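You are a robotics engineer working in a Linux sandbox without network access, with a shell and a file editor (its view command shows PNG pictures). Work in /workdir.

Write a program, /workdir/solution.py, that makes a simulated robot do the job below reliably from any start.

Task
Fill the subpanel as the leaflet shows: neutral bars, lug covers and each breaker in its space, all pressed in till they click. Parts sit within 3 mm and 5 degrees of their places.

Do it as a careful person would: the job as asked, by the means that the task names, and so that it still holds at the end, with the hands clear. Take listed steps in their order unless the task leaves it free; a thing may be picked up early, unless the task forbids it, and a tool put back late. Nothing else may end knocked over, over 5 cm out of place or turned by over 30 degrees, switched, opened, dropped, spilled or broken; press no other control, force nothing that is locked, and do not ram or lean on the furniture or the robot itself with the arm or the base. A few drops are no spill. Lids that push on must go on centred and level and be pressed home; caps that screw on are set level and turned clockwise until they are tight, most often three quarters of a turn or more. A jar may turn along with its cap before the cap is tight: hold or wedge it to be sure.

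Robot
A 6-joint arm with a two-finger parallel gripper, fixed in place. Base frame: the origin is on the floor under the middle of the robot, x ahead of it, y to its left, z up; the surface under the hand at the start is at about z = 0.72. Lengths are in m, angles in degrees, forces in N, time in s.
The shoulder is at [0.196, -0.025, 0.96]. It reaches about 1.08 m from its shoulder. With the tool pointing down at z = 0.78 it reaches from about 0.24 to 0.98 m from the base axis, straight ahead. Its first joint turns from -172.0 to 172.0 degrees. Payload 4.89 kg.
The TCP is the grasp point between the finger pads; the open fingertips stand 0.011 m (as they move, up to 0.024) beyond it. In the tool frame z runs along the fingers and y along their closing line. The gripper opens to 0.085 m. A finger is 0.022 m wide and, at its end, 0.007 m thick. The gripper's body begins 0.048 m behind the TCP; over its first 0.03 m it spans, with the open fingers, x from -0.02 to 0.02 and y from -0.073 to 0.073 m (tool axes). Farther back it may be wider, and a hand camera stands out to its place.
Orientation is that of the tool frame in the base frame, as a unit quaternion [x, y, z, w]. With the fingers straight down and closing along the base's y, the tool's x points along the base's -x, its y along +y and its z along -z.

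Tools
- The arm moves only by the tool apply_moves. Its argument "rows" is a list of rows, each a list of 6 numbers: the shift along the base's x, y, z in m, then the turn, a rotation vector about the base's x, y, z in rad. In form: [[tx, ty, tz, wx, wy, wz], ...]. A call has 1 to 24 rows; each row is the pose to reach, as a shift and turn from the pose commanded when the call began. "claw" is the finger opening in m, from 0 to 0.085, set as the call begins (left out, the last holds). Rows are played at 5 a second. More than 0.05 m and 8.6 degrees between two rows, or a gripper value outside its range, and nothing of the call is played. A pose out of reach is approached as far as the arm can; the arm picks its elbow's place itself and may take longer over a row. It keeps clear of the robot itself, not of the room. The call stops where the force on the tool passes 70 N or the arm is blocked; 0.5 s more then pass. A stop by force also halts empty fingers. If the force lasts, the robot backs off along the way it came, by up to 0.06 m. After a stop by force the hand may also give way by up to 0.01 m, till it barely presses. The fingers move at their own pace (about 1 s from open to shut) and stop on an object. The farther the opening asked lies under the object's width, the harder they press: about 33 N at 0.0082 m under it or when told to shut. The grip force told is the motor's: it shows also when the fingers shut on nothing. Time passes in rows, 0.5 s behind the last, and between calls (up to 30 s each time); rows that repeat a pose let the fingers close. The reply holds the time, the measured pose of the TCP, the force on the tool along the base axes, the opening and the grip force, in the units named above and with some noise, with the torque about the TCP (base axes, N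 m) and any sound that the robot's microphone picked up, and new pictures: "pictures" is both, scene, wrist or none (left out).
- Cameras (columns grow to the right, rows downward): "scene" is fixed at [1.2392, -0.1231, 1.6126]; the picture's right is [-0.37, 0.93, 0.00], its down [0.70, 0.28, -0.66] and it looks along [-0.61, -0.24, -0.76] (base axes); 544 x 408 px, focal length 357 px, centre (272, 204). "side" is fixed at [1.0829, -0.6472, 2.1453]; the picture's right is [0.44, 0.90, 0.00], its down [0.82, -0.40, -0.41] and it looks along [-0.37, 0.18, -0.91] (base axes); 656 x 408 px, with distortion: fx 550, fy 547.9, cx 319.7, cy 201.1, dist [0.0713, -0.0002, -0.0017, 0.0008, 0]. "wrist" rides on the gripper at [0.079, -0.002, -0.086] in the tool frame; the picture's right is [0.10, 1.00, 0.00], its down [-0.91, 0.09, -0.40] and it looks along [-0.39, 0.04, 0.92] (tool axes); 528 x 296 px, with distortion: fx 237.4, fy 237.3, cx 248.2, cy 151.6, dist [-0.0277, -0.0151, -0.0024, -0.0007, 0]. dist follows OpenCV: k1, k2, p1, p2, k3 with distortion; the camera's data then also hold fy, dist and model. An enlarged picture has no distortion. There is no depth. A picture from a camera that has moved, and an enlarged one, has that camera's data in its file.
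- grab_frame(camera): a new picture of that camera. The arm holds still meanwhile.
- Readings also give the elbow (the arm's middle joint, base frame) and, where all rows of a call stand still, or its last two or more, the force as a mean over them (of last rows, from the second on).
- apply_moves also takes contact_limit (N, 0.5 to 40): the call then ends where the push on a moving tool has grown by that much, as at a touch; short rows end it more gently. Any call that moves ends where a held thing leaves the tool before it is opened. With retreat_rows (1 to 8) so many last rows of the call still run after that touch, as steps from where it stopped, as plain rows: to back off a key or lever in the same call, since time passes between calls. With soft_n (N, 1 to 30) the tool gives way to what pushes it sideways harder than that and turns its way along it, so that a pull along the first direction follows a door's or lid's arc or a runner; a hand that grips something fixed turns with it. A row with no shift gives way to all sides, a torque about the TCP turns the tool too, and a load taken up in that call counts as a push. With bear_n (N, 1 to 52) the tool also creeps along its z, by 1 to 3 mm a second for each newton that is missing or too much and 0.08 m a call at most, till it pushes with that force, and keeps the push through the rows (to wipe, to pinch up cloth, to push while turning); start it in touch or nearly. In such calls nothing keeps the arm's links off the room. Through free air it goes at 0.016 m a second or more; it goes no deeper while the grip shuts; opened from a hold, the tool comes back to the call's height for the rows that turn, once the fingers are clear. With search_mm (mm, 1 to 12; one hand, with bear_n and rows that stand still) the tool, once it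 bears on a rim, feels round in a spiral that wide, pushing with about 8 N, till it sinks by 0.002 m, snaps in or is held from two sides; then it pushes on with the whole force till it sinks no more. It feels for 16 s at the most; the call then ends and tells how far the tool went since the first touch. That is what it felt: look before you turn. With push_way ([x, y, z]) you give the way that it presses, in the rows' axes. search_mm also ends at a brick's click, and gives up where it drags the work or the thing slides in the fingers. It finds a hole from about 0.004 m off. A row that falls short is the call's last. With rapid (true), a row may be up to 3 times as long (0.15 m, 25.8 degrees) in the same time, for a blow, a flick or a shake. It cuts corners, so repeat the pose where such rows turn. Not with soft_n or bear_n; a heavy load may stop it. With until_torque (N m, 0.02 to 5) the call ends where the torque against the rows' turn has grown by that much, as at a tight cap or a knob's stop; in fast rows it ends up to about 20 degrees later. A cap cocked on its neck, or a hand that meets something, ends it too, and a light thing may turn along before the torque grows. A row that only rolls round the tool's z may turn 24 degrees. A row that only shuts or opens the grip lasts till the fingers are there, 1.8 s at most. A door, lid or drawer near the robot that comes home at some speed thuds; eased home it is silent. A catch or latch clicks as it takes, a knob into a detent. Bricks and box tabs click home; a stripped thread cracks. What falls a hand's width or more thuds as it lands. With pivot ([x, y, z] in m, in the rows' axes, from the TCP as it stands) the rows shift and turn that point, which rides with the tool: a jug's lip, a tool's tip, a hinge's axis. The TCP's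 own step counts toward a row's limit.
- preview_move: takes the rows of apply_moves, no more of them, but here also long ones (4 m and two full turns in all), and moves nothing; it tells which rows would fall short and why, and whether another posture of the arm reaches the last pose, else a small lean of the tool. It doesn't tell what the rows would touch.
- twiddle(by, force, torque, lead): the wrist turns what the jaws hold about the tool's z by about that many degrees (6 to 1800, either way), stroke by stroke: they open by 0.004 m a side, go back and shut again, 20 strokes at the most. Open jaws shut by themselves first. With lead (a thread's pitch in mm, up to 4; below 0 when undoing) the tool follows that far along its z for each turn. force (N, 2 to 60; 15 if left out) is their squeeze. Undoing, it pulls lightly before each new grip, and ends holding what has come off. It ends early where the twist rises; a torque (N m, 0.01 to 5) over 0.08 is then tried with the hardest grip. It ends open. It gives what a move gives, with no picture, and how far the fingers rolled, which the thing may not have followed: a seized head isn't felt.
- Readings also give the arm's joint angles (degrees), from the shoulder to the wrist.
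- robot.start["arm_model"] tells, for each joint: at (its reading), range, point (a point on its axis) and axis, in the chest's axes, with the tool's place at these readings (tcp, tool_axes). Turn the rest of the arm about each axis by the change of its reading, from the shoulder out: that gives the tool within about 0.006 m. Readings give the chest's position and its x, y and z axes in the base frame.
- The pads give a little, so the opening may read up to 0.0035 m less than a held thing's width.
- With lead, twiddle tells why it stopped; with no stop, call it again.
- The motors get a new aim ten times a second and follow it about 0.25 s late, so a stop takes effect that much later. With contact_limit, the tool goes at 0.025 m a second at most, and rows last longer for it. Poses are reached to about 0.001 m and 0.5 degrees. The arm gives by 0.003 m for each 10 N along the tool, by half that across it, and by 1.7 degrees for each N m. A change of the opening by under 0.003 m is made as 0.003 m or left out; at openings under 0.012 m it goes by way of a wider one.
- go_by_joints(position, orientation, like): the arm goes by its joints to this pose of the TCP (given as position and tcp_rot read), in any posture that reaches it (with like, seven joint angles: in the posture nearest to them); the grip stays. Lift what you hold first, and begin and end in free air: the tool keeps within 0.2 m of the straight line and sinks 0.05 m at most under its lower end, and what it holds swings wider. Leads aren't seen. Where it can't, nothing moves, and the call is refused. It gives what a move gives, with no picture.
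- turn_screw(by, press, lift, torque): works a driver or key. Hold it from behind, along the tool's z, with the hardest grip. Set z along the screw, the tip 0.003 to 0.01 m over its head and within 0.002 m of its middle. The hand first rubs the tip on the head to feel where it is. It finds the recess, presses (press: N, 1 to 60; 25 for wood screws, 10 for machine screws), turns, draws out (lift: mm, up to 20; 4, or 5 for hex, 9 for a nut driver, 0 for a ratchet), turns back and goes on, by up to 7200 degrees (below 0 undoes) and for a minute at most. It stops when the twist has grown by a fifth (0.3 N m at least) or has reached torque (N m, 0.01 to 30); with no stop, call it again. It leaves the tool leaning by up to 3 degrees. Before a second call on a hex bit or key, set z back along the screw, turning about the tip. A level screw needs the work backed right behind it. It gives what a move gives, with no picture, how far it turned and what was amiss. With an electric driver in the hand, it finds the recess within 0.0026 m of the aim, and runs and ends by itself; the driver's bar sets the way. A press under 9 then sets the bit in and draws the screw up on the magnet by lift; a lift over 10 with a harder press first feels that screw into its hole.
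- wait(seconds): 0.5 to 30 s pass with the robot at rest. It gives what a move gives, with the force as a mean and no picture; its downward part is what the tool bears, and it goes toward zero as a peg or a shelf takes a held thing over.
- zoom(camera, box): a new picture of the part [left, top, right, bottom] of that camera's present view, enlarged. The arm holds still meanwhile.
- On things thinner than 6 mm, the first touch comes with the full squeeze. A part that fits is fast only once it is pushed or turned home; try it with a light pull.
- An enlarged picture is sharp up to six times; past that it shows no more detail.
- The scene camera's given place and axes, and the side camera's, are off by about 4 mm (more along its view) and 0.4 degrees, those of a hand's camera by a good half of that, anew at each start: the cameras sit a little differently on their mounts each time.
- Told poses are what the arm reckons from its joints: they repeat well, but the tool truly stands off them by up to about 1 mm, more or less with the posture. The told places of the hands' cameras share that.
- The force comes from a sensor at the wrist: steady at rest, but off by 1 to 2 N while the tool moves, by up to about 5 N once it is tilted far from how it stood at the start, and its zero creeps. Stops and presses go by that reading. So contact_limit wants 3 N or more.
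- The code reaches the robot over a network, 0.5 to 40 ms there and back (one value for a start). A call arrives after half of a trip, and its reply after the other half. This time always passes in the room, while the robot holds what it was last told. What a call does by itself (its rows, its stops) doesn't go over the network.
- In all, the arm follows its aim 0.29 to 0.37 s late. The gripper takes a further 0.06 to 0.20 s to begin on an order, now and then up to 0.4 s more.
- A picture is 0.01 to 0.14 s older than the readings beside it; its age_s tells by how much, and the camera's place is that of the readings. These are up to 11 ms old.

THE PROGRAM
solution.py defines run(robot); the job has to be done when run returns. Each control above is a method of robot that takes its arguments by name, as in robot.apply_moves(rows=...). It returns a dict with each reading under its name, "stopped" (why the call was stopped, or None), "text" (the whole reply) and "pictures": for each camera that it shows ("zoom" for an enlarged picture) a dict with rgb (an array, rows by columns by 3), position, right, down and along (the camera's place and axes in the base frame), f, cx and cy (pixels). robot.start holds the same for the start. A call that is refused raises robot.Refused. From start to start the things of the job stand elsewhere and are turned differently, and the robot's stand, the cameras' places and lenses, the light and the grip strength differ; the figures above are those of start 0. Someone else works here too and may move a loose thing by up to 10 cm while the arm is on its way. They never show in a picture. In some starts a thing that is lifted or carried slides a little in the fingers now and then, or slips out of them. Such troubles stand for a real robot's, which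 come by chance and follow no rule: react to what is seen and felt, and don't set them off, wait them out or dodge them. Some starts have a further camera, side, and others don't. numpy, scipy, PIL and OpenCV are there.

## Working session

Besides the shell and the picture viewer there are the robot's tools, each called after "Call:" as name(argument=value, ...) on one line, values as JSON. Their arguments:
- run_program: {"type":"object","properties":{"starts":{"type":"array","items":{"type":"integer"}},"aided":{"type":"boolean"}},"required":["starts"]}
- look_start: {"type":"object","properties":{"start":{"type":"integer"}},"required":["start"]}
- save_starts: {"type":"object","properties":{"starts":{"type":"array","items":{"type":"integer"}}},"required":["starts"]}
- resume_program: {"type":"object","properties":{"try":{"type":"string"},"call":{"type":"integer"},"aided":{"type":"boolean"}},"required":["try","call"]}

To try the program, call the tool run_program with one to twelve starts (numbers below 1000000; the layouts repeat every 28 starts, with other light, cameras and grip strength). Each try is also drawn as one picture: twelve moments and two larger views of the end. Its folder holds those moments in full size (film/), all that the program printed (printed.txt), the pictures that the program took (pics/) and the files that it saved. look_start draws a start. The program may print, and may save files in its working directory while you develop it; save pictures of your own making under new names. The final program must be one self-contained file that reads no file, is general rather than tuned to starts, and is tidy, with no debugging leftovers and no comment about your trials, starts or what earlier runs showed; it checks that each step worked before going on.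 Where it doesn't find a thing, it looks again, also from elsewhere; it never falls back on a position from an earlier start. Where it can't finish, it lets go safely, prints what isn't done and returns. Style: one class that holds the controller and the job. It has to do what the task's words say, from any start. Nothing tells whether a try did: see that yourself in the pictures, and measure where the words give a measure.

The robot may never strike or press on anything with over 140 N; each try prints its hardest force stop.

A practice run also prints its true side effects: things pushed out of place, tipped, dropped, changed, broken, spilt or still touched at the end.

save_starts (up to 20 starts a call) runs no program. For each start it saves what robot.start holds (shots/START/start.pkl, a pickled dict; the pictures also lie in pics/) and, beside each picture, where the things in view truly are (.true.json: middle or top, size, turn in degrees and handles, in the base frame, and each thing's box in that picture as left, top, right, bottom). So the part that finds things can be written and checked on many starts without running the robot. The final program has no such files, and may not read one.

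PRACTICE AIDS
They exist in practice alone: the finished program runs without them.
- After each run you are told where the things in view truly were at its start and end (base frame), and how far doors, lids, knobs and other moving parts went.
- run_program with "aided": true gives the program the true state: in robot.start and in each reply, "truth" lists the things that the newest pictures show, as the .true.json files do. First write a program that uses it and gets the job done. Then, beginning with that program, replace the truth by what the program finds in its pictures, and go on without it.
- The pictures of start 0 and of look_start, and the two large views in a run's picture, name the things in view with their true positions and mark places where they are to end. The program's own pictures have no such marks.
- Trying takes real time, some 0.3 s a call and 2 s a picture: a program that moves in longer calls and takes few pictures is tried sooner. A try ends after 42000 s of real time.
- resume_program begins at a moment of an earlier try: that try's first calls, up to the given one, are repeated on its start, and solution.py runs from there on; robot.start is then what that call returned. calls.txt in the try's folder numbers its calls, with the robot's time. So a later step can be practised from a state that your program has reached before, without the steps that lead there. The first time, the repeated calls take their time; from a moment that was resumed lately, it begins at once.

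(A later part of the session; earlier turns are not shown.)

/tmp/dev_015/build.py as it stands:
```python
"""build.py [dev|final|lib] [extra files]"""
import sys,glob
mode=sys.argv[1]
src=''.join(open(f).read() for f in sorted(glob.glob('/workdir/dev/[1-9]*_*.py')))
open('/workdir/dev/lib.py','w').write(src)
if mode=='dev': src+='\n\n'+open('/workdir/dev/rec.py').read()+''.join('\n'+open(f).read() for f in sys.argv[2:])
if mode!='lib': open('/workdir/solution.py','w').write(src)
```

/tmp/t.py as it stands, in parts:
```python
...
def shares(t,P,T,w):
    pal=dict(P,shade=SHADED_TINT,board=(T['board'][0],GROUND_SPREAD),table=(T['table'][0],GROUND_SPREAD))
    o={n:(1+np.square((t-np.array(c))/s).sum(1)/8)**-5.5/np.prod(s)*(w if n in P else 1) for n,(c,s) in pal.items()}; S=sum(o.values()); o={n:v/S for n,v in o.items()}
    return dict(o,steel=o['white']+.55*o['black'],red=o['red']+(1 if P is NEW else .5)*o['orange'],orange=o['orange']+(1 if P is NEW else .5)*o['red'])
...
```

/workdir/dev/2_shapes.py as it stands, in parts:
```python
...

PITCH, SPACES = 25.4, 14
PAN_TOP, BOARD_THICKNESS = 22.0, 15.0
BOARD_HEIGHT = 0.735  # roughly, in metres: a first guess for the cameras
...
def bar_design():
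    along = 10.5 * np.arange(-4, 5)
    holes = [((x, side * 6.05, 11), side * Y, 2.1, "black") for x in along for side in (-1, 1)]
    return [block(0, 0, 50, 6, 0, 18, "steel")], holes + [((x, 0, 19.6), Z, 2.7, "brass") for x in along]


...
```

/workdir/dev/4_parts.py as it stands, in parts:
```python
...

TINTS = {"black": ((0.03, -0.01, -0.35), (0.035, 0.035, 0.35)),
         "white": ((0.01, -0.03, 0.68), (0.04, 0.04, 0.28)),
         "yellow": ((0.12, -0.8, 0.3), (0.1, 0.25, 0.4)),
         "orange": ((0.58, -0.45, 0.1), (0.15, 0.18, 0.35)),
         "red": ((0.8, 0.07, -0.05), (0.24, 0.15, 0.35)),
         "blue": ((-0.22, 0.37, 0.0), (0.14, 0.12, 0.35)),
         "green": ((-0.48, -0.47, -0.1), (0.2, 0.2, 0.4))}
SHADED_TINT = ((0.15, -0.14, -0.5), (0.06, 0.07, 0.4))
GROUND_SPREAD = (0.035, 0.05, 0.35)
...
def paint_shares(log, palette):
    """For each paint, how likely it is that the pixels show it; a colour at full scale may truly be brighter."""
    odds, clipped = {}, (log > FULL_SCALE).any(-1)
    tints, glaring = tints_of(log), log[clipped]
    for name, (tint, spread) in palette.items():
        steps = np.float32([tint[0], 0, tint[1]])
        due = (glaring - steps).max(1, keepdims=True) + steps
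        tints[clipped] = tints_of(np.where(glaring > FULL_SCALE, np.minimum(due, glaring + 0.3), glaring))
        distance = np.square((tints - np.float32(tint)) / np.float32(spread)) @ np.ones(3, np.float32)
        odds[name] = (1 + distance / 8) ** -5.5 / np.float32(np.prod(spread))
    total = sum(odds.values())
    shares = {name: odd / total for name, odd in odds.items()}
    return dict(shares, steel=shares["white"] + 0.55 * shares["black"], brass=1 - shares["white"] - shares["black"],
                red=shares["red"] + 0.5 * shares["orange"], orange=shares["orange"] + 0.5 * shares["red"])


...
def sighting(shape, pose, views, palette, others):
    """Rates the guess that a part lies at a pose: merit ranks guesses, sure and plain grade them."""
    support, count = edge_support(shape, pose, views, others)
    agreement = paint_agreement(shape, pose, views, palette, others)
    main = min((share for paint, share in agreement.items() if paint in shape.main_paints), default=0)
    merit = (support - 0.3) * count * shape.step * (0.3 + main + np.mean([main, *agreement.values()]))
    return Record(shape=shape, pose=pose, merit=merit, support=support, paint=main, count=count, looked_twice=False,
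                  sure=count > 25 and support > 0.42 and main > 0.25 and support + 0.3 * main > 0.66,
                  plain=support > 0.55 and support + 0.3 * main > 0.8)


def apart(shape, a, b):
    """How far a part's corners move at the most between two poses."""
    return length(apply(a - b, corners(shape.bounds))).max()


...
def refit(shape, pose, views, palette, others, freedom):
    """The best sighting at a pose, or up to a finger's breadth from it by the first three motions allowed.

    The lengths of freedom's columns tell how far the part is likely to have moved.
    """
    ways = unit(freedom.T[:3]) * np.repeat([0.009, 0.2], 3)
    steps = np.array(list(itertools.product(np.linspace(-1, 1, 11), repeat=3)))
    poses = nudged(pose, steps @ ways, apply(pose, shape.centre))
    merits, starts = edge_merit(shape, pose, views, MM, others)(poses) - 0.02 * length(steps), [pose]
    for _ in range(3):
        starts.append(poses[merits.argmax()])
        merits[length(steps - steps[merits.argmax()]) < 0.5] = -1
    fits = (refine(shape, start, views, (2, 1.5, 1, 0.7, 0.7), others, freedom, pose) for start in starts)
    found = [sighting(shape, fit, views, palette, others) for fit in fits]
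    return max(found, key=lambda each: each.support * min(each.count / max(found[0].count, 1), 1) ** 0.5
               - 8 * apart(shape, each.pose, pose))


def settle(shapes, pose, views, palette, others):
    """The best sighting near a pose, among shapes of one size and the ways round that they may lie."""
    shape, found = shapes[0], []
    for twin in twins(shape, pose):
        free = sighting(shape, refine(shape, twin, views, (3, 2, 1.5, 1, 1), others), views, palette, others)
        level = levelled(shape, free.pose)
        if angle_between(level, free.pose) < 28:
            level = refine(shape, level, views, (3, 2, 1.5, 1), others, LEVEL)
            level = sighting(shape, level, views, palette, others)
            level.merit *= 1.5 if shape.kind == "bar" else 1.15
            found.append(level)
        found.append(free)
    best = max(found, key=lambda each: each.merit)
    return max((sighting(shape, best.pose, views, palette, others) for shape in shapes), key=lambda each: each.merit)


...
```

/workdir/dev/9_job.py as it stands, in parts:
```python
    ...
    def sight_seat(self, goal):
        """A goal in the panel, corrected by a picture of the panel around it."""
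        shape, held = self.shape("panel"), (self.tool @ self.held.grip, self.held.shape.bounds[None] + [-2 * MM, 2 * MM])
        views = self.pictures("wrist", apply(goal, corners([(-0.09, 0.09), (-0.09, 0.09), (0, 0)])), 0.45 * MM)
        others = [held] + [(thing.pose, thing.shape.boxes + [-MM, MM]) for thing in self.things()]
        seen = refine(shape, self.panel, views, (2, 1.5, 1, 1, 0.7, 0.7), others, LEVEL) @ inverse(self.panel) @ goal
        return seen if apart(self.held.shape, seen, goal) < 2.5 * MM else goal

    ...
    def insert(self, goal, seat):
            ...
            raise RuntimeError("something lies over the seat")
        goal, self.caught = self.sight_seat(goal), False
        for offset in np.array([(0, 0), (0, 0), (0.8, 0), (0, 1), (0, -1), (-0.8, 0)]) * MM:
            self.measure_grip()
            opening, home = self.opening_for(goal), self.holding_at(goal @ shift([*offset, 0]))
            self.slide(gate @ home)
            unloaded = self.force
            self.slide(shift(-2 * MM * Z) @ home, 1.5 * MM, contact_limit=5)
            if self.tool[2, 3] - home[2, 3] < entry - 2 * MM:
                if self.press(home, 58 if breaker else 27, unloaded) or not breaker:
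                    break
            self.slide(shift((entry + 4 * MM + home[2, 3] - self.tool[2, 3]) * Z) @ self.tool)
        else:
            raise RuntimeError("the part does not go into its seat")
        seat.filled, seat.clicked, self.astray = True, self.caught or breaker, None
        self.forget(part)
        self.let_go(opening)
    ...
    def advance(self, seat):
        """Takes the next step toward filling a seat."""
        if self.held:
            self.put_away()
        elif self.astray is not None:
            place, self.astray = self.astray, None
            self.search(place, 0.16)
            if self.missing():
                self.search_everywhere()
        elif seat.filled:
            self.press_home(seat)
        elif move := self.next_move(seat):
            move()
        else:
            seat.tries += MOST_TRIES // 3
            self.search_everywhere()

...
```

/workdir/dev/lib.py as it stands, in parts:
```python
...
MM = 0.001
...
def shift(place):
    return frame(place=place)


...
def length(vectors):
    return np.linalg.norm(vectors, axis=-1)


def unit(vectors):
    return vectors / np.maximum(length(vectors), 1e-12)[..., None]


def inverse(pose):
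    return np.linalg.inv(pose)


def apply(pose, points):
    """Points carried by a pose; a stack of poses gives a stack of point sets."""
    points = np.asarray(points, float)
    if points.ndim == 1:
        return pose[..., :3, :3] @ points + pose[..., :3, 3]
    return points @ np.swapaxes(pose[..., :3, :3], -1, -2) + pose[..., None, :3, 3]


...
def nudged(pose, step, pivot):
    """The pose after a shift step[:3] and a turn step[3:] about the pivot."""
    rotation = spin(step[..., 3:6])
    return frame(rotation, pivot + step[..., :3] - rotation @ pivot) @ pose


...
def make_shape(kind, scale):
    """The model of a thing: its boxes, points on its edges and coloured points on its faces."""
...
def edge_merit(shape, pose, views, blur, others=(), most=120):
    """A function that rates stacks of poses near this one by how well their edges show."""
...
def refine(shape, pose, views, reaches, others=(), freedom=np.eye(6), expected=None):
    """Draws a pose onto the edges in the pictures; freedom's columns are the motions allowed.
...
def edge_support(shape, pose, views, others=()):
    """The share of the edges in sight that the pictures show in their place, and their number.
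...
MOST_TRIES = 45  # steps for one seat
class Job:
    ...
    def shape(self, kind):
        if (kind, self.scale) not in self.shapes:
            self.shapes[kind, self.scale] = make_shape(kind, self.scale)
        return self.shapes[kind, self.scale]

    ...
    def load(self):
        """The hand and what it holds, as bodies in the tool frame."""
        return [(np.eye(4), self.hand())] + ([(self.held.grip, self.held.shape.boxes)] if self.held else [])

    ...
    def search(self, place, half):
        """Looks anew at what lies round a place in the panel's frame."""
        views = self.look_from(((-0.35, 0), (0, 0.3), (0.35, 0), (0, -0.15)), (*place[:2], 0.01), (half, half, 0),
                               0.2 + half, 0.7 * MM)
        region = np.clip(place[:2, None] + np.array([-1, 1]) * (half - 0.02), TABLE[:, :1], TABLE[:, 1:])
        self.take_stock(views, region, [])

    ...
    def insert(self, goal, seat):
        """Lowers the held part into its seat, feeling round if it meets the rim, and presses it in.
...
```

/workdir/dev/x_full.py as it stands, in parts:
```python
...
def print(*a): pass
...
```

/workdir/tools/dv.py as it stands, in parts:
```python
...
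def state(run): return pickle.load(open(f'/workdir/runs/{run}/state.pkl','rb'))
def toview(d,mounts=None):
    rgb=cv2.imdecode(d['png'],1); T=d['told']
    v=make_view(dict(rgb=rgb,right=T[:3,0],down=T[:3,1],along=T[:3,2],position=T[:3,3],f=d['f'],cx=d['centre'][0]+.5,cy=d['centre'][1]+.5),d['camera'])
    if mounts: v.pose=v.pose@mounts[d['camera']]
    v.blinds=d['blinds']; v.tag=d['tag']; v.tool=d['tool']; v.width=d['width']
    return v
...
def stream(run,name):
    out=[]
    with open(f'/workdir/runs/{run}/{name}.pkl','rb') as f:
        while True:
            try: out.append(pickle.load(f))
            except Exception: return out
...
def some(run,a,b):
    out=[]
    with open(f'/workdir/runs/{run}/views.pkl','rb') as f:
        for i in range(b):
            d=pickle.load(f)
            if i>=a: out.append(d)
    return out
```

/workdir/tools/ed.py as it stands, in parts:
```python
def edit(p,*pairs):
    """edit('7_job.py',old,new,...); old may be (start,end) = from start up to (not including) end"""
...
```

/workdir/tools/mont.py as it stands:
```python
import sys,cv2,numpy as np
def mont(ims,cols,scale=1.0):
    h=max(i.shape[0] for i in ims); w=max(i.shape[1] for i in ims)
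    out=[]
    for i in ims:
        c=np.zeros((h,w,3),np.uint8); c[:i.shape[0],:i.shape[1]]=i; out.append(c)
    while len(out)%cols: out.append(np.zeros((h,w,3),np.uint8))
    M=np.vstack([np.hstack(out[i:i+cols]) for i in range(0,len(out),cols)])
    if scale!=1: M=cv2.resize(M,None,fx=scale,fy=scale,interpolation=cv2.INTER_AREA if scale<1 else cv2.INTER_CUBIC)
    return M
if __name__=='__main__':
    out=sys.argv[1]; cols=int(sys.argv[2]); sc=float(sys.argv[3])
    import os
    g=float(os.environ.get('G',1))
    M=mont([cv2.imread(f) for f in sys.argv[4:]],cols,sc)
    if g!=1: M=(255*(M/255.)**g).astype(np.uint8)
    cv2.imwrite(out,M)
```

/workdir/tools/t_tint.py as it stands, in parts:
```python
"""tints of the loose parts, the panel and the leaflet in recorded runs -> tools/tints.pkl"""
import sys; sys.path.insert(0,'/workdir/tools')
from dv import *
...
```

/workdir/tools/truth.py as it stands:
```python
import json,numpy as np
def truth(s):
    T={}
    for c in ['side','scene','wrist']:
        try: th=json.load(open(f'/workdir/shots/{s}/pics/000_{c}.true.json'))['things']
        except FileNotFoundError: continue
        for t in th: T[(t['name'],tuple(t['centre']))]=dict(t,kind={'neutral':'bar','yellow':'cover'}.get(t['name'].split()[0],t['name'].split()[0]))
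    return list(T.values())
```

```bash
cd /workdir && cat > /tmp/e1.py <<'EOF'
import sys; sys.path.insert(0,'/workdir/tools')
from ed import edit
edit('4_parts.py',
('TINTS = {"black"','SHADED_TINT ='),
'''TINTS = {"black": ((0.04, -0.025, -0.32), (0.035, 0.042, 0.35)),
         "white": ((0.02, -0.05, 0.68), (0.045, 0.055, 0.28)),
         "yellow": ((0.1, -0.88, 0.35), (0.1, 0.28, 0.4)),
         "orange": ((0.55, -0.6, 0.15), (0.15, 0.3, 0.35)),
         "red": ((0.8, -0.03, -0.05), (0.24, 0.25, 0.35)),
         "blue": ((-0.22, 0.37, 0.0), (0.14, 0.12, 0.35)),
         "green": ((-0.52, -0.47, -0.1), (0.2, 0.2, 0.4))}
''',
'''        odds[name] = (1 + distance / 8) ** -5.5 / np.float32(np.prod(spread))
''','''        odds[name] = (1 + distance / 8) ** -5.5 * np.float32((2 if name in TINTS else 1) / np.prod(spread))
''',
'''    shares = {name: odd / total for name, odd in odds.items()}
    return dict(shares, steel=shares["white"] + 0.55 * shares["black"], brass=1 - shares["white"] - shares["black"],
                red=shares["red"] + 0.5 * shares["orange"], orange=shares["orange"] + 0.5 * shares["red"])
''','''    shares = {name: odd / total for name, odd in odds.items()}
    white, black, reddish = shares["white"], shares["black"], shares["red"] + shares["orange"]
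    return dict(shares, steel=white + 0.55 * black, brass=1 - white - black, red=reddish, orange=reddish)
''',
'support > 0.42 and main > 0.25 and','support > 0.42 and main > 0.12 and')
EOF
python3 /tmp/e1.py; python3 dev/build.py dev dev/x_full.py; python3 tools/lg.py 022_start56 172 245 | grep -v inspect| cut -c1-120; python3 tools/lg.py 022_start62 980 1000 | cut -c1-130
```

```text
172/89 at (0.1 -0.1 11.4|0.1 -0.0 0.0) F [0 1 -0]
173/89 at (0.2 -0.1 5.0|0.1 -0.0 0.0) F [1 1 2] T
174/89 at (0.2 -0.2 4.8|0.0 -0.4 0.0) F [0 1 5]
175/89 at (0.3 0.0 4.6|0.1 -0.5 -0.2) F [0 3 9]
176/89 at (0.3 -0.2 4.5|-0.3 -0.6 -0.1) F [0 3 13]
177/89 at (0.1 -0.3 4.6|0.0 -0.6 -0.1) F [0 1 16]
178/89 at (0.0 -0.0 4.1|0.0 -0.3 0.0) F [0 1 18]
179/89 at (-0.4 -0.4 1.7|0.2 -0.2 0.2) F [-0 2 18]
180/89 at (-0.5 0.1 1.1|0.1 -0.1 0.2) F [-0 2 20]
181/89 at (-0.5 -0.0 1.1|0.1 -0.1 0.2) F [1 1 25]
182/89 at (-0.5 0.0 1.0|0.1 0.1 0.0) F [2 2 28]
183/89 at (-0.5 0.2 1.0|0.1 0.2 0.0) F [0 0 2]
185/89 -> clicked False
185/89 PRESS HOME bar
186/89 at [-92.3 -88.8 102.1] F [-1 1 0]
187/89 at [-87.4 -88.6 100.3] F [0 0 0]
188/89 at [-87.4 -88.7 86.1] F [0 1 1] T
189/89 at [-87.4 -88.7 86 ] F [-0 1 5]
190/89 at [-87.4 -88.5 86 ] F [-1 -0 8]
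191/89 at [-87.4 -88.5 86 ] F [-1 0 12]
192/89 at [-87.4 -88.7 86 ] F [-2 1 15]
193/89 at [-87.4 -88.7 85.9] F [-0 1 19]
194/89 at [-87.5 -88.7 85.9] F [-1 2 23]
195/89 at [-87.5 -88.7 85.8] F [-1 3 26]
196/89 at [-87.4 -88.7 85.8] F [-2 2 29]
197/89 at [-87.3 -88.8 85.8] F [-2 2 33]
198/89 at [-87.5 -88.7 85.8] F [-0 3 36]
199/89 at [-87.4 -88.6 85.8] F [-1 1 39]
200/89 at [-87.4 -88.6 85.7] F [-2 2 43]
201/89 at [-87.4 -88.8 85.7] F [-1 3 45]
202/89 at [-87.4 -88.6 85.7] F [0 1 50]
203/89 at [-87.5 -88.7 85.7] F [-0 1 53]
204/89 at [-87.5 -88.7 85.6] F [-1 2 55]
205/89 at [-87.5 -88.7 85.6] F [-1 2 59]
206/89 at [-87.6 -88.7 86.1] F [0 0 1]
207/89 at [-86.8 -88.3 100.6] F [0 -0 0]
207/89 -> False False
225/100 search 16 parts of 16 ba^1@32,12 co^3@43,20 wh^0@-42,-10 bl^0@-48,-1
225/100 PICK bar up 2 [-67 -89 55] lean 5 w12+20 gap 30
229/101 fit approach bar sup 0.88 p0.35 n256 (0.1 0.1 -0.0|0.0 -0.0 0.1) w32.0 true [-1.8 0.1 0.1]
233/102 fit measure_grip bar sup 0.81 p0.33 n153 (0.1 -0.2 -0.3|0.0 0.2 -0.1) w11.5 true [-1.6 0.2 0.1]
233/102 SEAT lean 0 gap 30
235/103 fit measure_grip bar sup 0.89 p0.37 n152 (0.0 -0.4 0.2|-0.0 -0.0 0.0) w11.5 true [-1 0.1 0.2]
237/103 at (-0.1 -0.4 9.7|0.0 -0.1 0.0) F [1 -1 -0]
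239/105 seat (0.4 -0.7 1.1|0.0 0.0 -0.0)
240/106 fit measure_grip bar sup 0.86 p0.32 n140 (0.1 0.0 -0.5|-0.0 0.0 -0.1) w11.5 true [-0.8 0.3 0.4]
241/106 at (-0.1 -0.7 10.2|0.0 -0.1 -0.1) F [1 -1 -1]
242/106 at (0.4 -0.6 0.5|-0.1 -0.1 -0.1) F [1 -1 3]
243/106 at (0.2 -0.6 -0.6|-0.4 -0.1 -0.1) F [1 1 5] snap
244/106 at (0.2 -0.6 -0.6|-0.4 -0.1 -0.1) F [1 1 1] snap
980/328 at (-0.8 0.0 3.9|-0.2 -0.3 -0.0) F [0 1 21]
981/328 at (-0.8 -0.2 -0.2|-0.3 -0.2 -0.0) F [2 -0 19] snap
982/328 at (-0.8 0.0 -0.3|-0.1 -0.2 -0.0) F [1 -1 1] snap
984/328 -> clicked True
984/328 PICK green up 2 [-278 -0 33] lean 0 w44+20 gap 30
987/329 fit approach green sup 0.82 p0.96 n246 (-1.1 0.1 -0.0|0.0 0.0 0.0) w63.7 true [0.4 0.4 1.5]
991/330 fit measure_grip green sup 0.82 p0.96 n205 (-0.5 0.1 -0.3|-0.0 0.7 0.0) w43.2 true [-0.2 -0.2 0.7]
991/330 SEAT lean 1 gap 30
993/331 fit measure_grip green sup 0.76 p0.96 n205 (-0.0 -0.2 0.4|-0.0 0.1 0.0) w43.2 true [0.4 -0.3 1.2]
995/331 at (2.6 0.5 19.7|0.1 0.1 0.1) F [1 -1 1] T snap
996/331 at (2.5 0.4 19.6|0.1 0.1 0.1) F [1 -1 1] T snap
996/331 ERR something lies over the seat [<lambda> insert] [155 0 106]
997/331 PUT AWAY
```

```bash
cd /workdir && ls runs/022_start62; sed -n '994,998p' runs/022_start62/calls.txt | cut -c1-400; python3 tools/lg.py 022_start62 1022 1045 | cut -c1-110; grep -h 'something lies' runs/0*/log.txt | cut -c1-150; cat dev/5_arm.py | sed -n '1,75p'
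```

```text
calls.txt
film
film.png
fits.pkl
log.txt
pics
printed.txt
snaps.pkl
solution.py
state.pkl
views.pkl
994 1837.3 s apply_moves
995 1840.7 s apply_moves
996 1841.8 s apply_moves
997 1844.0 s apply_moves
998 1849.2 s apply_moves
1022/342 search 1 parts of 1
1022/342 PICK green up 2 [-470 242 18] lean 0 w44+20 gap 30
1026/343 fit approach green sup 0.70 p0.75 n261 (-0.2 0.1 -0.0|-0.0 -0.0 0.0) w63.7 true [0.4 -0.2 1.3]
1030/344 fit measure_grip green sup 0.75 p0.84 n206 (-0.2 -0.2 -0.3|0.0 0.5 0.0) w43.7 true [0.4 -0.2 0.7]
1030/344 SEAT lean 1 gap 30
1033/345 fit measure_grip green sup 0.71 p0.96 n207 (0.3 0.2 -2.6|-0.0 0.1 0.0) w43.2 true [0.7 -0.3 -0.3]
1035/345 at (3.3 -0.0 15.8|-0.0 -0.0 -0.2) F [1 -1 -0] snap
1037/347 seat (-0.8 -0.4 0.1|0.0 0.0 0.0)
1038/348 fit measure_grip green sup 0.77 p0.96 n207 (0.0 -0.0 -0.7|0.0 -0.5 0.0) w43.2 true [0.7 -0.3 0.5]
1039/348 at (-0.5 -0.9 15.6|0.0 0.1 -0.2) F [1 -1 -1]
1040/348 at (-1.0 -0.3 9.0|0.0 0.1 -0.2) F [1 0 0] T
1041/348 at (-1.0 -0.3 8.6|-0.1 0.1 -0.2) F [1 0 3]
1042/348 at (-1.0 -0.3 7.8|-0.1 0.1 -0.2) F [1 1 6]
1043/348 at (-1.0 -0.3 7.2|-0.1 0.1 -0.2) F [1 2 9]
1044/348 at (-1.0 -0.3 6.8|-0.1 0.1 -0.2) F [1 2 13]
1045/348 at (-0.9 -0.2 6.4|-0.1 0.1 -0.0) F [2 -1 15]
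[524s c318 v120] ERR something lies where the part was to be set down ['<lambda>', 'set_down'] [-468.  238.   48.]
[1938s c996 v331] ERR something lies over the seat ['<lambda>', 'insert'] [155.   0. 106.]


# ---------------------------------------------------------------- arm, hand and room

DOWN = np.diag([-1.0, 1.0, -1.0])
OPEN = 85 * MM
TABLE = np.array([[-600, 600], [-208, 368]]) * MM
BOARD = board_design()
POST = np.array([-0.18, -0.1])  # on the robot's stand, from the first joint's axis
LEAFLET = frame(turn(X, 60), [0, 175.5 * MM, 65 * MM])  # roughly, in the panel's frame
SHEET = make_shape("leaflet", 1)
LEAFLET_STAND = np.array([[[-216, 216], [166, 350], [-15, 66]], [[-213, 213], [260, 340], [60, 200]]]) * MM


def make_arm(start):
    """The lengths of the arm's links, from the model that the robot tells."""
    model = start["arm_model"]
    point, axis = np.array(model["point"]), np.array(model["axis"])

    def span(a, b):
        return length(np.cross(point[b] - point[a], axis[a]))

    return Record(origin=start["chest position"] + point[0], upper=span(1, 3), fore=span(3, 4),
                  aside=(point[5] - point[0]) @ axis[1], wrist=abs((point[6] - point[5]) @ axis[5]),
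                  hand=(model["tcp"] - point[5]) @ axis[6])


def posture(arm, poses):
    """For tool poses: the joint angles, the play left to the arm as a length, and balls round the links."""
    hub = poses[:, :3, 3] - arm.hand * poses[:, :3, 2] - arm.origin
    radius = np.maximum(length(hub[:, :2]), 2 * arm.aside)
    pan = np.arctan2(hub[:, 1], hub[:, 0]) - np.arcsin(arm.aside / radius)
    plane = turn(Z, np.degrees(pan))
    out, left = plane[:, :, 0], plane[:, :, 1]
    local = np.swapaxes(plane, 1, 2) @ poses[:, :3, :3] @ DOWN
    pitch, lean = np.arctan2(local[:, 0, 2], local[:, 2, 2]), np.arcsin(np.clip(local[:, 1, 2], -1, 1))
    roll = np.arctan2(-local[:, 1, 0], local[:, 1, 1])
    neck = np.cos(pitch)[:, None] * out - np.sin(pitch)[:, None] * Z
    wrist = hub - arm.wrist * neck - arm.aside * left
    bend = np.arccos(np.clip((length(wrist) ** 2 - arm.upper ** 2 - arm.fore ** 2) / (2 * arm.upper * arm.fore), -1, 1))
    lift = (np.arctan2(np.sum(wrist * out, 1), wrist[:, 2])
            - np.arctan2(arm.fore * np.sin(bend), arm.upper + arm.fore * np.cos(bend)))
    elbow = arm.upper * (np.sin(lift)[:, None] * out + np.cos(lift)[:, None] * Z)
    angles = np.degrees(np.column_stack([pan, lift, bend, lift + bend - pitch, lean + np.pi / 2, roll]))
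    play = 5 * MM * np.minimum(angles - [-120, -30, 12, 19, 27, -172], [160, 85, 146, 179, 144, 172] - angles).min(1)
    forearm = unit(wrist - elbow)
    balls = [(share * elbow + 0.138 * left, 0.047) for share in np.linspace(0.45, 0.9, 10)]
    balls += [(share * elbow + aside * left, 0.08) for share, aside in ((0.923, 0.161), (0.973, 0.125), (1.02, 0.089))]
    balls += [(elbow + ahead * forearm + aside * left, 0.058) for ahead, aside in ((0, 0.032), (0.027, 0), (0.055, -0.033))]
    balls += [(elbow + share * (wrist - elbow), 0.046 if share < 0.85 else 0.055) for share in np.arange(0.2, 1.01, 0.1)]
    balls += [(wrist + aside * left, 0.048) for aside in (-0.02, 0.045, 0.09, arm.aside)]
    balls += [(hub - back * neck, 0.048) for back in (0.05, 0.12)]
    balls += [(hub + ahead * poses[:, :3, 2], 0.046) for ahead in (-0.02, 0.02, 0.06)]
    centres, radii = np.stack([ball for ball, _ in balls], 1), np.array([radius for _, radius in balls])
    play = np.minimum(play, length(np.linspace(elbow, wrist, 9)[..., :2] - POST).min(0) - 0.159)
    return angles, play, centres + arm.origin, radii


def fingertip(opening):
    """How far the fingertips stand beyond the TCP at an opening."""
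    return (np.sqrt(57.15 ** 2 - (opening / MM / 2 - 5.5) ** 2) - 32.95) * MM


def hand_boxes(camera, opening, closing=None):
    """Boxes round the hand in the tool frame, the two pads first, as it goes from one opening to another."""
    closing = opening if closing is None else closing
    inner, face = closing / MM / 2, opening / MM / 2
    tip, drawn = fingertip(closing) / MM, fingertip(opening) / MM
    fingers = [((-11, 11), (inner, face + 7.3), (drawn - 37.5, tip)),
               ((-8, 8), (inner + 4, face + 14), (drawn - 20, tip - 8)),
               ((-9, 9), (inner + 4, face + 20), (drawn - 36, tip - 19)),
               ((-19.5, 19.5), (inner - 2, face + 31), (-48, tip - 37))]
    boxes = [(x, sorted(side * np.array(y)), z) for x, y, z in fingers for side in (-1, 1)]
    x, y, z = camera / MM
    boxes += [((-14, 14), (-58, 58), (-50, -34)), ((-20, 20), (-73, 73), (-100, -48)),
```

```bash
cd /workdir && python3 tools/lg.py 022_start56 128 171 | grep -v inspect| cut -c1-130; grep -h ' fit ' runs/022*/log.txt | python3 -c "
import sys,re,numpy as np
for l in sys.stdin:
    m=re.search(r'true \[(.*)\]',l)
    if m and np.linalg.norm(np.array(m[1].split(),float))>3.2: print(re.sub(' +',' ',l.strip())[:140])
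" | head -30
```

```text
128/77 survey 16 parts of 16 ba^1@32,12 co^3@43,20 wh^0@-42,-10 ba^1@-35,12 bl^0@-48,-1
128/77 PICK bar up 1 [-350 128 6] lean 30 w17+20 gap 30
131/78 fit approach bar sup 0.86 p0.98 n185 (-0.1 0.0 0.1|-0.0 -0.0 0.0) w38.0 true [0.1 -0.4 -0.5]
135/79 fit measure_grip bar sup 0.89 p0.77 n123 (0.7 -0.7 0.3|0.1 -0.1 -0.0) w17.3 true [-0.6 0.4 -0.7]
135/79 DOWN up 3 [-406 198 34] lean 60 gap 30
138/80 fit measure_grip bar sup 0.81 p0.00 n122 (0.1 0.1 -0.1|0.0 -0.0 0.0) w17.3 true [0.3 1.5 0.6]
142/80 PICK bar up 3 [-405 207 34] lean 30 w12+20 gap 30
146/81 fit approach bar sup 0.86 p0.87 n258 (-0.0 0.9 -1.0|-0.1 0.0 0.0) w31.1 true [-0 1 2.2]
150/82 fit measure_grip bar sup 0.70 p0.00 n170 (1.8 0.6 -0.6|-0.2 0.2 0.1) w11.5 true [21 1.5 2.4]
150/82 DOWN up 2 [-340 242 -14] lean 60 gap 30
153/83 fit measure_grip bar sup 0.77 p0.86 n167 (0.3 -0.3 -0.1|-0.0 0.0 0.0) w11.5 true [19.2 1 2.8]
157/83 PICK bar up 2 [-340 242 -6] lean 15 w12+20 gap 30
160/84 fit approach bar sup 0.63 p0.62 n241 (-0.2 0.2 0.0|0.0 0.0 0.6) w31.7 true [20.3 0.8 0.6]
164/85 fit measure_grip bar sup 0.70 p0.50 n117 (0.1 0.3 -0.3|-0.0 -0.1 0.1) w11.5 true [20.5 1.2 0.5]
164/85 SEAT lean 15 gap 30
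166/86 fit measure_grip bar sup 0.75 p0.55 n116 (0.2 -0.4 -0.4|0.0 -0.0 -0.1) w11.5 true [19.1 0.2 1.4]
168/86 at (-0.1 -0.2 9.7|0.1 -0.0 0.1) F [0 1 0]
170/88 seat (0.5 -0.4 2.1|0.0 0.0 -0.2)
171/89 fit measure_grip bar sup 0.75 p0.59 n119 (-0.1 -0.2 0.3|0.0 -0.0 -0.1) w11.5 true [19.3 1.1 0.7]
[433s c150 v82] fit measure_grip bar sup 0.70 p0.00 n170 (1.8 0.6 -0.6|-0.2 0.2 0.1) w11.5 true [21. 1.5 2.4]
[439s c153 v83] fit measure_grip bar sup 0.77 p0.86 n167 (0.3 -0.3 -0.1|-0.0 0.0 0.0) w11.5 true [19.2 1. 2.8]
[448s c160 v84] fit approach bar sup 0.63 p0.62 n241 (-0.2 0.2 0.0|0.0 0.0 0.6) w31.7 true [20.3 0.8 0.6]
[454s c164 v85] fit measure_grip bar sup 0.70 p0.50 n117 (0.1 0.3 -0.3|-0.0 -0.1 0.1) w11.5 true [20.5 1.2 0.5]
[457s c166 v86] fit measure_grip bar sup 0.75 p0.55 n116 (0.2 -0.4 -0.4|0.0 -0.0 -0.1) w11.5 true [19.1 0.2 1.4]
[461s c171 v89] fit measure_grip bar sup 0.75 p0.59 n119 (-0.1 -0.2 0.3|0.0 -0.0 -0.1) w11.5 true [19.3 1.1 0.7]
[1481s c689 v233] fit approach white sup 0.08 p0.69 n156 (0.1 -0.2 0.1|0.2 0.0 -0.1) w60.5 true [ 4.2 -9.6 14.9]
```

```bash
cd /workdir && cat > tools/t_alias.py <<'EOF'
"""collects the recorded bar fits with their views -> /tmp/bars.pkl"""
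import sys; sys.path.insert(0,'/workdir/tools')
from dv import *
import glob
out=[]
for r in sorted(glob.glob('/workdir/runs/018_*')+glob.glob('/workdir/runs/02[1-9]_*')):
    run=r.split('/')[-1]; F=[f for f in stream(run,'fits') if f['kind']=='bar' and f['views'][0]<460]; S=state(run)
    R=some(run,0,F[-1]['views'][0]+1); sh=make_shape('bar',S['scale'])
    for f in F:
        d=R[f['views'][0]]; T=d['truth']; T=T['things'] if isinstance(T,dict) else T
        e=[(np.array(t['centre'])-apply(f['found'],sh.centre))@f['found'][:3,:3]*1000 for t in T or [] if 'bar' in t['name']]
        if e: out.append((run,f,d,S['mounts'],S['scale'],S['palette'],min(e,key=length)))
pickle.dump(out,open('/tmp/bars.pkl','wb')); print(len(out))
EOF
python3 tools/t_alias.py; cat > /tmp/t.py <<'EOF'
import sys; sys.path.insert(0,'/workdir/tools')
from dv import *
A=[]
for run,f,d,mounts,scale,pal,e in pickle.load(open('/tmp/bars.pkl','rb')):
    sh=make_shape('bar',scale); v=toview(d,mounts); k0=round(e[0]/10.5/scale)
    if length(e-[k0*10.5*scale,0,0])>4 or f['support']<.4: continue
    if k0: print('alias',run,f['views'],k0)
    S=np.array([edge_support(sh,f['found']@shift((k+k0)*10.5*sh.size*X),[v],f['others']) for k in (0,-2,-1,1,2)]); A.append(S)
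    m=S[:,0]*np.sqrt(S[:,1]/S[0,1]); 
    if S[1:,0].max()>S[0,0]-.01: print(run,f['views'],d['tag'][:4],S[:,0],S[:,1].astype(int))
A=np.array(A); print(len(A))
for name,m in (('sup',A[...,0]),('sqrt',A[...,0]*np.sqrt(np.minimum(A[...,1]/A[:,:1,1],1))),('q',A[...,0]*(A[...,1]/A[:,:1,1])**.25),('merit',(A[...,0]-.5)*A[...,1]/A[:,:1,1])):
    print(name,np.percentile(m[:,0]-m[:,1:].max(1),[0,1,3,10,25,50]).round(3).tolist())
EOF
python3 /tmp/t.py | head -40
```

```text
226
018_start23 [91] meas [0.87 0.73 0.78 0.87 0.88] [101 127 122  82  64]
018_start33 [93] meas [0.86 0.62 0.71 0.86 0.84] [104 129 123  87  67]
018_start33 [94] appr [0.82 0.81 0.84 0.73 0.65] [258 200 223 260 261]
018_start37 [91] meas [0.73 0.6  0.66 0.75 0.7 ] [115  97 115 124 117]
018_start37 [96] meas [0.82 0.6  0.62 0.85 0.84] [118 136 139  97  79]
018_start37 [97] meas [0.78 0.64 0.66 0.8  0.81] [115 135 136  97  77]
021_start30 [93] appr [0.84 0.79 0.83 0.75 0.67] [256 198 221 258 260]
021_start30 [95] meas [0.8  0.63 0.65 0.78 0.79] [122 131 132 103  87]
021_start37 [96] meas [0.85 0.63 0.64 0.84 0.84] [116 136 139  99  81]
022_start56 [79] meas [0.81 0.84 0.86 0.65 0.65] [122  83 103 143 140]
alias 022_start56 [81] 2
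022_start56 [81] meas [0.67 0.7  0.71 0.66 0.66] [206 170 190 202 199]
alias 022_start56 [82] 2
022_start56 [82] meas [0.81 0.77 0.79 0.81 0.8 ] [204 167 186 204 202]
alias 022_start56 [83] 2
022_start56 [83] appr [0.86 0.63 0.74 0.87 0.86] [224 241 234 199 171]
alias 022_start56 [84] 2
022_start56 [84] meas [0.8  0.7  0.74 0.8  0.77] [135 117 137 129 122]
alias 022_start56 [85] 2
022_start56 [85] meas [0.85 0.75 0.8  0.84 0.84] [136 116 134 129 123]
alias 022_start56 [88] 2
022_start56 [109] appr [0.81 0.64 0.71 0.84 0.81] [257 261 259 222 199]
022_start57 [72] meas [0.5  0.47 0.51 0.53 0.39] [82 87 97 68 44]
022_start60 [430] meas [0.73 0.68 0.73 0.63 0.65] [140 117 127 153 146]
022_start65 [94] meas [0.55 0.5  0.55 0.62 0.73] [ 97 108 107  77  59]
022_start65 [95] meas [0.65 0.54 0.57 0.72 0.82] [ 97 108 107  77  59]
224
sup [-0.179, -0.045, -0.024, 0.012, 0.047, 0.085]
sqrt [-0.022, -0.014, 0.022, 0.049, 0.08, 0.103]
q [-0.093, -0.036, 0.008, 0.035, 0.065, 0.09]
merit [-0.089, -0.037, 0.009, 0.035, 0.067, 0.092]
```

```bash
cd /workdir && cat > /tmp/t.py <<'EOF'
import re,glob,numpy as np
np.set_printoptions(precision=2,suppress=True)
A={'bar':[],'cover':[],'brk':[]}
six=lambda l:np.array(re.search(r'\((.*?)\)',l)[1].replace('|',' ').split(),float)
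for r in sorted(glob.glob('runs/018_*')+glob.glob('runs/02[1-9]_*')):
    for l in open(r+'/log.txt'):
        if 'PICK' in l: k=l.split('PICK ')[1].split()[0]; k=k if k in A else 'brk'
        if '  seat ' in l: s=six(l); n=0; first=None
        if 'fit measure' in l: n=globals().get('n',0)+1
        if '  at (' in l:
            a=six(l)
            if ' T' in l and globals().get('first',0) is None: first=a[2]
        if '-> clicked' in l: A[k].append(np.r_[s[:3],a[:3],n,'True' in l,first or 0])
for k,a in A.items():
    a=np.array(a); b=a[a[:,7]>0]
    print(k,len(a),'tries',np.bincount(a[:,6].astype(int))[1:],'seat',b[:,:3].mean(0),b[:,:3].std(0),'end',b[:,3:6].mean(0),b[:,3:6].std(0),'diff',(b[:,3:6]-b[:,:3]).mean(0),(b[:,3:6]-b[:,:3]).std(0))
a=np.array(A['bar']); print(np.sort(a[:,8]).round(1).tolist()); print(np.sort(a[:,8]-a[:,2]).round(1).tolist())
EOF
python3 /tmp/t.py
```

```text
bar 36 tries [36] seat [-0.05  0.02  0.84] [0.25 0.34 0.41] end [-0.02 -0.01 -0.26] [0.43 0.37 0.53] diff [ 0.02 -0.03 -1.1 ] [0.36 0.37 0.57]
cover 36 tries [36] seat [-0.15  0.06  0.63] [0.3  0.31 0.35] end [ 0.04 -0.04  0.72] [0.53 0.43 0.49] diff [ 0.19 -0.1   0.09] [0.57 0.36 0.53]
brk 208 tries [198   7   0   1   1   1] seat [-0.06 -0.2   0.31] [0.31 0.35 0.22] end [-0.46 -0.24  0.56] [0.37 0.44 0.7 ] diff [-0.4  -0.04  0.26] [0.29 0.23 0.66]
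[-0.3, 0.0, 0.0, 0.0, 0.0, 0.0, 0.0, 0.0, 0.0, 0.0, 0.0, 0.0, 0.0, 0.0, 0.0, 0.2, 0.8, 0.8, 0.9, 1.1, 1.3, 1.3, 1.3, 1.4, 1.5, 1.5, 1.6, 1.6, 1.6, 1.9, 2.5, 3.0, 3.3, 3.6, 3.7, 5.0]
[-1.9, -1.4, -1.2, -1.2, -1.1, -0.9, -0.9, -0.9, -0.6, -0.5, -0.5, -0.5, -0.3, -0.3, -0.2, -0.2, -0.1, -0.1, 0.1, 0.3, 0.3, 0.5, 0.5, 0.7, 0.7, 0.7, 0.8, 0.8, 1.0, 1.1, 1.9, 2.0, 2.3, 2.4, 2.4, 2.9]
```

```bash
cd /workdir && cat > /tmp/t.py <<'EOF'
import re,glob,numpy as np
six=lambda l:np.array(re.search(r'\((.*?)\)',l)[1].replace('|',' ').split(),float)
F=[]
for r in sorted(glob.glob('runs/018_*')+glob.glob('runs/02[1-9]_*')):
    for l in open(r+'/log.txt'):
        if 'PICK' in l: k=l.split('PICK ')[1].split()[0]
        if '  seat ' in l: s=six(l); T=[]
        if '  at (' in l and ' T' in l and 'T' in globals(): T.append(six(l))
        if '-> clicked' in l and k not in('bar','cover'):
            if len(T)>1: print(r[5:],l.split()[1],k,s[:3].tolist(),'|',*[t[[0,1,2,5]].tolist() for t in T],'end',a[[0,1,2,5]].tolist())
            elif T: F.append(T[0][2])
        if '  at (' in l: a=six(l)
print(np.histogram(F,np.arange(0,13))[0])
EOF
python3 /tmp/t.py | tr -d ,
```

```text
018_start33 c359 red [0.1 -0.2 0.4] | [-0.3 -0.3 10.4 0.0] [-0.5 0.0 5.1 0.0] end [-0.3 0.1 1.0 -0.1]
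018_start33 c475 blue [-0.4 0.0 0.2] | [-1.1 -0.2 10.8 -0.0] [-0.9 -0.1 10.1 -0.1] [-0.6 -0.1 10.6 0.0] [-0.6 0.6 5.2 -0.0] end [-0.6 0.6 0.7 -0.0]
018_start37 c969 red [-0.8 -1.0 0.1] | [-1.3 -0.2 10.5 -0.0] [-1.0 -0.6 7.5 -0.0] end [-1.3 -0.5 0.7 -0.0]
021_start30 c2442 red [-0.3 -0.5 0.1] | [-0.8 -1.0 10.6 0.2] [-0.9 -0.8 7.6 0.1] end [-0.8 -0.9 -0.4 0.1]
021_start37 c1090 blue [-0.1 -0.5 0.3] | [-1.1 -0.2 9.9 0.0] [-0.9 -0.6 8.0 0.1] end [-1.0 -0.8 -0.2 0.1]
022_start56 c451 red [0.3 -0.1 0.4] | [0.1 0.2 11.2 0.5] [-0.2 0.1 6.7 0.6] end [-0.2 0.1 0.9 0.5]
022_start60 c1097 red [0.0 -0.8 0.1] | [-0.0 -1.1 11.2 0.2] [-0.2 -1.2 11.2 0.3] [-0.2 -1.5 11.2 0.1] [-0.5 -0.0 10.9 0.4] [-0.3 -0.7 6.0 0.4] end [-0.4 -0.8 0.7 0.4]
022_start62 c598 blue [-0.2 -0.0 0.3] | [-0.1 0.1 10.7 0.1] [-0.4 -0.2 9.5 0.0] end [-0.5 0.1 1.1 0.0]
022_start65 c554 red [0.0 -0.3 0.2] | [0.1 -0.2 10.4 0.1] [-0.2 -0.3 9.9 0.1] [0.3 -0.5 10.4 0.1] [-0.1 -0.4 9.6 0.1] [-0.5 -1.5 10.1 -0.4] [-0.6 -0.2 9.1 0.1] end [-0.6 -0.8 0.4 0.1]
022_start77 c506 blue [-0.3 -0.7 0.3] | [-0.5 -0.6 9.5 0.4] [-0.5 -0.7 9.1 -0.1] end [-0.3 -0.4 -0.2 -0.1]
[ 0  0  0  0  9 40 51 39 45 14  0  0]
```

```bash
cd /workdir && cat > /tmp/e1.py <<'EOF'
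import sys; sys.path.insert(0,'/workdir/tools')
from ed import edit
edit('9_job.py',
'''        return seen if apart(self.held.shape, seen, goal) < 2.5 * MM else goal''',
'''        seen[2, 3] = goal[2, 3]
        return seen if apart(self.held.shape, seen, goal) < 2 * MM else goal''',
'< entry - 2 * MM:','< entry - 1.4 * MM:')
edit('4_parts.py',
('''    ways = unit(freedom.T[:3])''','def settle('),
'''    def rating(each, first):
        return each.support * min(each.count / max(first.count, 1), 1) ** 0.5

    ways = unit(freedom.T[:3]) * np.repeat([0.009, 0.2], 3)
    steps = np.array(list(itertools.product(np.linspace(-1, 1, 11), repeat=3)))
    poses = nudged(pose, steps @ ways, apply(pose, shape.centre))
    merits, starts = edge_merit(shape, pose, views, MM, others)(poses) - 0.02 * length(steps), [pose]
    for _ in range(3):
        starts.append(poses[merits.argmax()])
        merits[length(steps - steps[merits.argmax()]) < 0.5] = -1
    fits = (refine(shape, start, views, (2, 1.5, 1, 0.7, 0.7), others, freedom, pose) for start in starts)
    found = [sighting(shape, fit, views, palette, others) for fit in fits]
    best = max(found, key=lambda each: rating(each, found[0]) - 8 * apart(shape, each.pose, pose))
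    if shape.kind != "bar":
        return best
    # A bar looks much the same when it has slid by whole holes.
    slid = {holes: sighting(shape, best.pose @ shift(holes * HOLE_PITCH * shape.size * X), views, palette, others)
            for holes in range(-3, 4)}
    return slid[max(slid, key=lambda holes: rating(slid[holes], best) - 0.028 * abs(holes) ** 0.5)]


''')
edit('2_shapes.py','PITCH, SPACES = 25.4, 14\n','PITCH, SPACES, HOLE_PITCH = 25.4, 14, 10.5\n','along = 10.5 * np','along = HOLE_PITCH * np')
edit('9_job.py','seat.tries += MOST_TRIES // 3','seat.tries += MOST_TRIES // 2')
EOF
python3 /tmp/e1.py; python3 dev/build.py dev dev/x_full.py; cat > /tmp/t.py <<'EOF'
import sys; sys.path.insert(0,'/workdir/tools')
from dv import *
rng=np.random.default_rng(0); E=[]
for i,(run,f,d,mounts,scale,pal,e) in enumerate(pickle.load(open('/tmp/bars.pkl','rb'))):
    if i%2!=int(sys.argv[1]): continue
    sh=make_shape('bar',scale); v=toview(d,mounts); k0=round(e[0]/10.5/scale)
    if length(e-[k0*10.5*scale,0,0])>4 or f['support']<.4 or run<'021': continue
    T=f['found']@shift(k0*10.5*sh.size*X); s=rng.uniform(4,25)*rng.choice([-1,1])*MM
    r=[refit(sh,P,[v],pal,f['others'],f['freedom']) for P in (f['pose'],T@shift(s*X))]
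    E.append([apart(sh,x.pose,T)>.003 for x in r])
    if E[-1][0]: print(run,f['views'],k0,(inverse(T)@r[0].pose)[:3,3]*1000)
print(len(E),np.sum(E,0))
EOF
echo 0 1 | xargs -n1 -P2 python3 /tmp/t.py
```

```text
87 [ 0 62]
022_start56 [81] 2 [-20.28   0.     0.  ]
87 [ 1 45]
```

```bash
cd /workdir && cat > /tmp/t2.py <<'EOF'
import re,glob,numpy as np
six=lambda l:np.array(re.search(r'\((.*?)\)',l)[1].replace('|',' ').split(),float)
n=0
for r in sorted(glob.glob('runs/01[578]_*')+glob.glob('runs/02[1-9]_*')):
    for l in open(r+'/log.txt'):
        if 'PICK' in l: k=re.search(r'up (\d)',l)[1]; i=0
        if 'fit measure' in l:
            a=six(l); n+=1; i+=1
            if (np.linalg.norm(a[:3])>2.8 or np.linalg.norm(a[3:])>5 or float(re.search(r'sup (\S+)',l)[1])<.45) and r[5:8]!='021': print(r[5:8],r[-2:],'^'+k,i,re.sub(r' +| p\S+| n\d+',' ',l.split('measure_grip')[1].strip()))
print(n)
EOF
python3 /tmp/t2.py | tr -s ' ' | tail -40; cat tools/t_fit.py
```

```text
015 18 ^3 1 bar sup 0.77 n114 (2.0 -0.0 -2.0|0.1 -0.7 -0.2) w11.6 true [-1.9 -0.3 2.4]
015 18 ^2 2 blue sup 0.79 n146 (1.3 0.3 -6.4|0.0 -2.3 0.8) w42.4 true [ 0. -0.8 0.2]
015 18 ^2 2 blue sup 0.72 n85 (-21.1 -0.8 -3.4|-1.0 36.2 0.6) w42.4 true [16.6 0.3 13.3]
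015 18 ^2 3 blue sup 0.73 n73 (0.0 -0.4 -4.5|0.4 0.3 -0.0) w42.4 true [16. 0.3 18.3]
015 27 ^0 2 bar sup 0.93 n65 (32.7 3.3 -17.1|3.8 -40.8 -2.8) w11.6 true [-14.6 -2.5 35.8]
015 27 ^1 1 cover sup 0.92 n70 (0.1 -0.4 -3.1|1.4 -0.1 -0.0) w26.0 true [0.1 0.2 3.5]
015 27 ^1 2 cover sup 0.96 n28 (0.3 -5.0 -4.5|-23.4 -0.9 0.3) w26.0 true [0.3 1.5 8.7]
015 27 ^2 1 cover sup 0.86 n110 (0.1 0.9 4.2|1.3 -0.0 -0.7) w26.4 true [ 0.7 0.2 -0.1]
015 t7 ^3 1 bar sup 0.73 n68 (17.5 -0.5 -10.9|-0.2 32.2 0.0) w11.6 true [-20.7 0.9 -1.4]
015 t7 ^3 2 cover sup 0.75 n117 (4.1 0.4 4.1|0.0 2.0 0.0) w26.0 true [-5.4 -0.8 -4.5]
017 t2 ^3 3 bar sup 0.76 n124 (-4.5 0.0 3.1|-0.1 2.4 0.2) w12.1 true [ 1.7 0.6 -0.2]
017 t2 ^3 1 bar sup 0.84 n85 (-2.5 0.2 -5.4|0.4 7.1 -0.4) w12.1 true [ 0.5 -0.8 5.7]
017 t2 ^3 2 bar sup 0.82 n78 (-0.1 -0.1 -4.6|-0.9 4.5 0.6) w12.1 true [ 0.3 -0.3 11.1]
017 t2 ^2 2 red sup 0.79 n147 (0.5 -0.2 -5.7|-0.0 -1.1 0.1) w43.7 true [ 0.8 -0.6 2. ]
017 t2 ^2 2 blue sup 0.71 n150 (0.6 -0.1 -5.2|-0.0 -0.3 -0.0) w43.7 true [ 1.2 -0.6 1.2]
017 t2 ^3 1 bar sup 0.65 n123 (3.4 0.1 -3.3|-0.2 -0.6 0.4) w12.1 true [-4.7 0.5 1.4]
017 t2 ^3 1 bar sup 0.62 n120 (3.6 -0.2 -4.5|0.4 0.5 -0.7) w12.1 true [-5. 0.4 2.9]
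017 t2 ^3 2 bar sup 0.78 n122 (-4.4 -0.1 2.2|-0.4 -0.2 0.7) w12.1 true [ 0.4 -0.9 1.8]
017 t6 ^2 1 bar sup 0.84 n107 (1.4 0.2 -3.4|0.0 -1.9 0.1) w12.2 true [-1.3 -0.8 3.1]
017 t6 ^2 2 bar sup 0.72 n115 (-2.7 -0.1 4.5|0.0 3.7 -0.1) w11.5 true [ 2.7 -0.6 -1.6]
017 t6 ^2 2 blue sup 0.74 n141 (0.8 -0.5 -3.2|-0.0 -0.6 -0.1) w43.2 true [-1.3 0.2 -1.3]
017 t6 ^2 2 blue sup 0.76 n145 (0.8 -0.0 -5.6|-0.0 -0.9 0.1) w43.2 true [-0.3 0.6 0.3]
017 t6 ^0 1 blue sup 0.84 n111 (-2.1 -0.1 2.0|-0.1 3.6 -0.0) w74.9 true [ 1.4 1.1 -1.8]
018 23 ^0 1 blue sup 0.73 p0.93 n131 (-2.4 -0.3 -2.0|0.0 0.9 0.0) w71.6 true [1.7 0.2 1.5]
018 37 ^2 2 blue sup 0.79 p0.95 n145 (0.8 0.3 -4.2|-0.0 -0.2 -0.0) w41.1 true [-0.5 0.1 -0.8]
018 40 ^2 2 blue sup 0.55 p0.96 n151 (1.3 -0.0 -5.9|-0.0 0.4 0.0) w43.2 true [-0.3 -0.6 -0.6]
018 40 ^2 2 white sup 0.70 p0.72 n157 (1.3 -0.1 -5.1|-0.0 -0.3 0.0) w43.2 true [-0.4 -0.6 0.2]
022 56 ^2 2 blue sup 0.78 p0.95 n144 (0.9 -0.0 -4.6|0.0 0.0 -0.0) w42.5 true [-1.8 -0.3 -1.5]
022 56 ^3 2 red sup 0.41 p0.70 n154 (2.0 -0.3 -1.0|0.0 -1.5 -0.0) w73.3 true [ 1.9 0.2 -0.3]
022 56 ^2 2 blue sup 0.74 p0.95 n142 (0.7 -0.1 -4.1|-0.0 -0.1 0.0) w42.5 true [-1.8 -0.2 -0.5]
022 57 ^2 2 blue sup 0.74 p0.96 n149 (0.8 -0.1 -4.2|-0.0 -0.0 0.0) w43.7 true [-0.2 -0.4 -0.3]
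022 62 ^2 2 blue sup 0.68 p0.17 n110 (-0.3 -0.2 -3.4|-0.8 0.0 0.1) w24.4 true [-0.1 1.6 0.1]
022 62 ^0 1 blue sup 0.67 p0.94 n111 (-3.2 -0.0 -0.2|-0.0 0.3 0.0) w74.7 true [ 0.3 -0.7 -0.4]
022 65 ^2 2 red sup 0.64 p0.92 n144 (0.9 -0.0 -3.8|0.0 -0.4 0.0) w41.2 true [-1.2 0.5 -1.2]
1609
import sys; sys.path.insert(0,'/workdir/tools')
from dv import *
import collections,re
def test(sig,runs):
    O=collections.defaultdict(list)
    for run in runs:
        R=raw(run); j=job(state(run)); j.shapes={}; prev=None
        for f in stream(run,'fits'):
            if not f['views']: continue
            d=R[f['views'][0]]
            if d['tag']!='measure_grip': prev=None; continue
            if f['support']<.45 or not d.get('truth'): prev=None; continue
            sh=j.shape(f['kind']); T=d['tool']; P=f['pose'] if prev is None else T@prev
            if sig is None: F=f['found']; sup=f['support']
            else: r=refit(sh,P,[toview(d,j.mounts)],j.palette,f['others'],np.kron(np.eye(2),T[:3,:3])[:,[0,2,4,1,5]]*sig); F=r.pose; sup=r.support
            prev=inverse(T)@F; tr=d['truth']; tr=tr['things'] if isinstance(tr,dict) else tr
            c=apply(F,sh.centre+(.8*MM*Z if f['kind']!='cover' else 0))
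            e=min(((np.array(t['centre'])-c)@T[:3,:3]*1000 for t in tr if 'centre' in t),key=length)
            if length(e)<15: O[f['kind'] if f['kind'] not in POLES else 'brk'].append(np.r_[e,sup])
    print(sig if sig is None else (sig*1000).round(),*['%s n%d mean%s sd%s max%.1f sup%.2f|'%(k,len(v),np.mean(v,0)[[0,2]].round(1),np.std(v,0)[:3].round(1),length(np.array(v)[:,:3]).max(),np.array(v)[:,3].min()) for k,v in O.items()])
for sig in (None,[1,2.5,50,1,15],[.7,2,25,.7,10],[.5,1.5,15,.5,8],[1.5,4,50,1,15]): test(None if sig is None else np.array(sig)*MM,sys.argv[1:])
```

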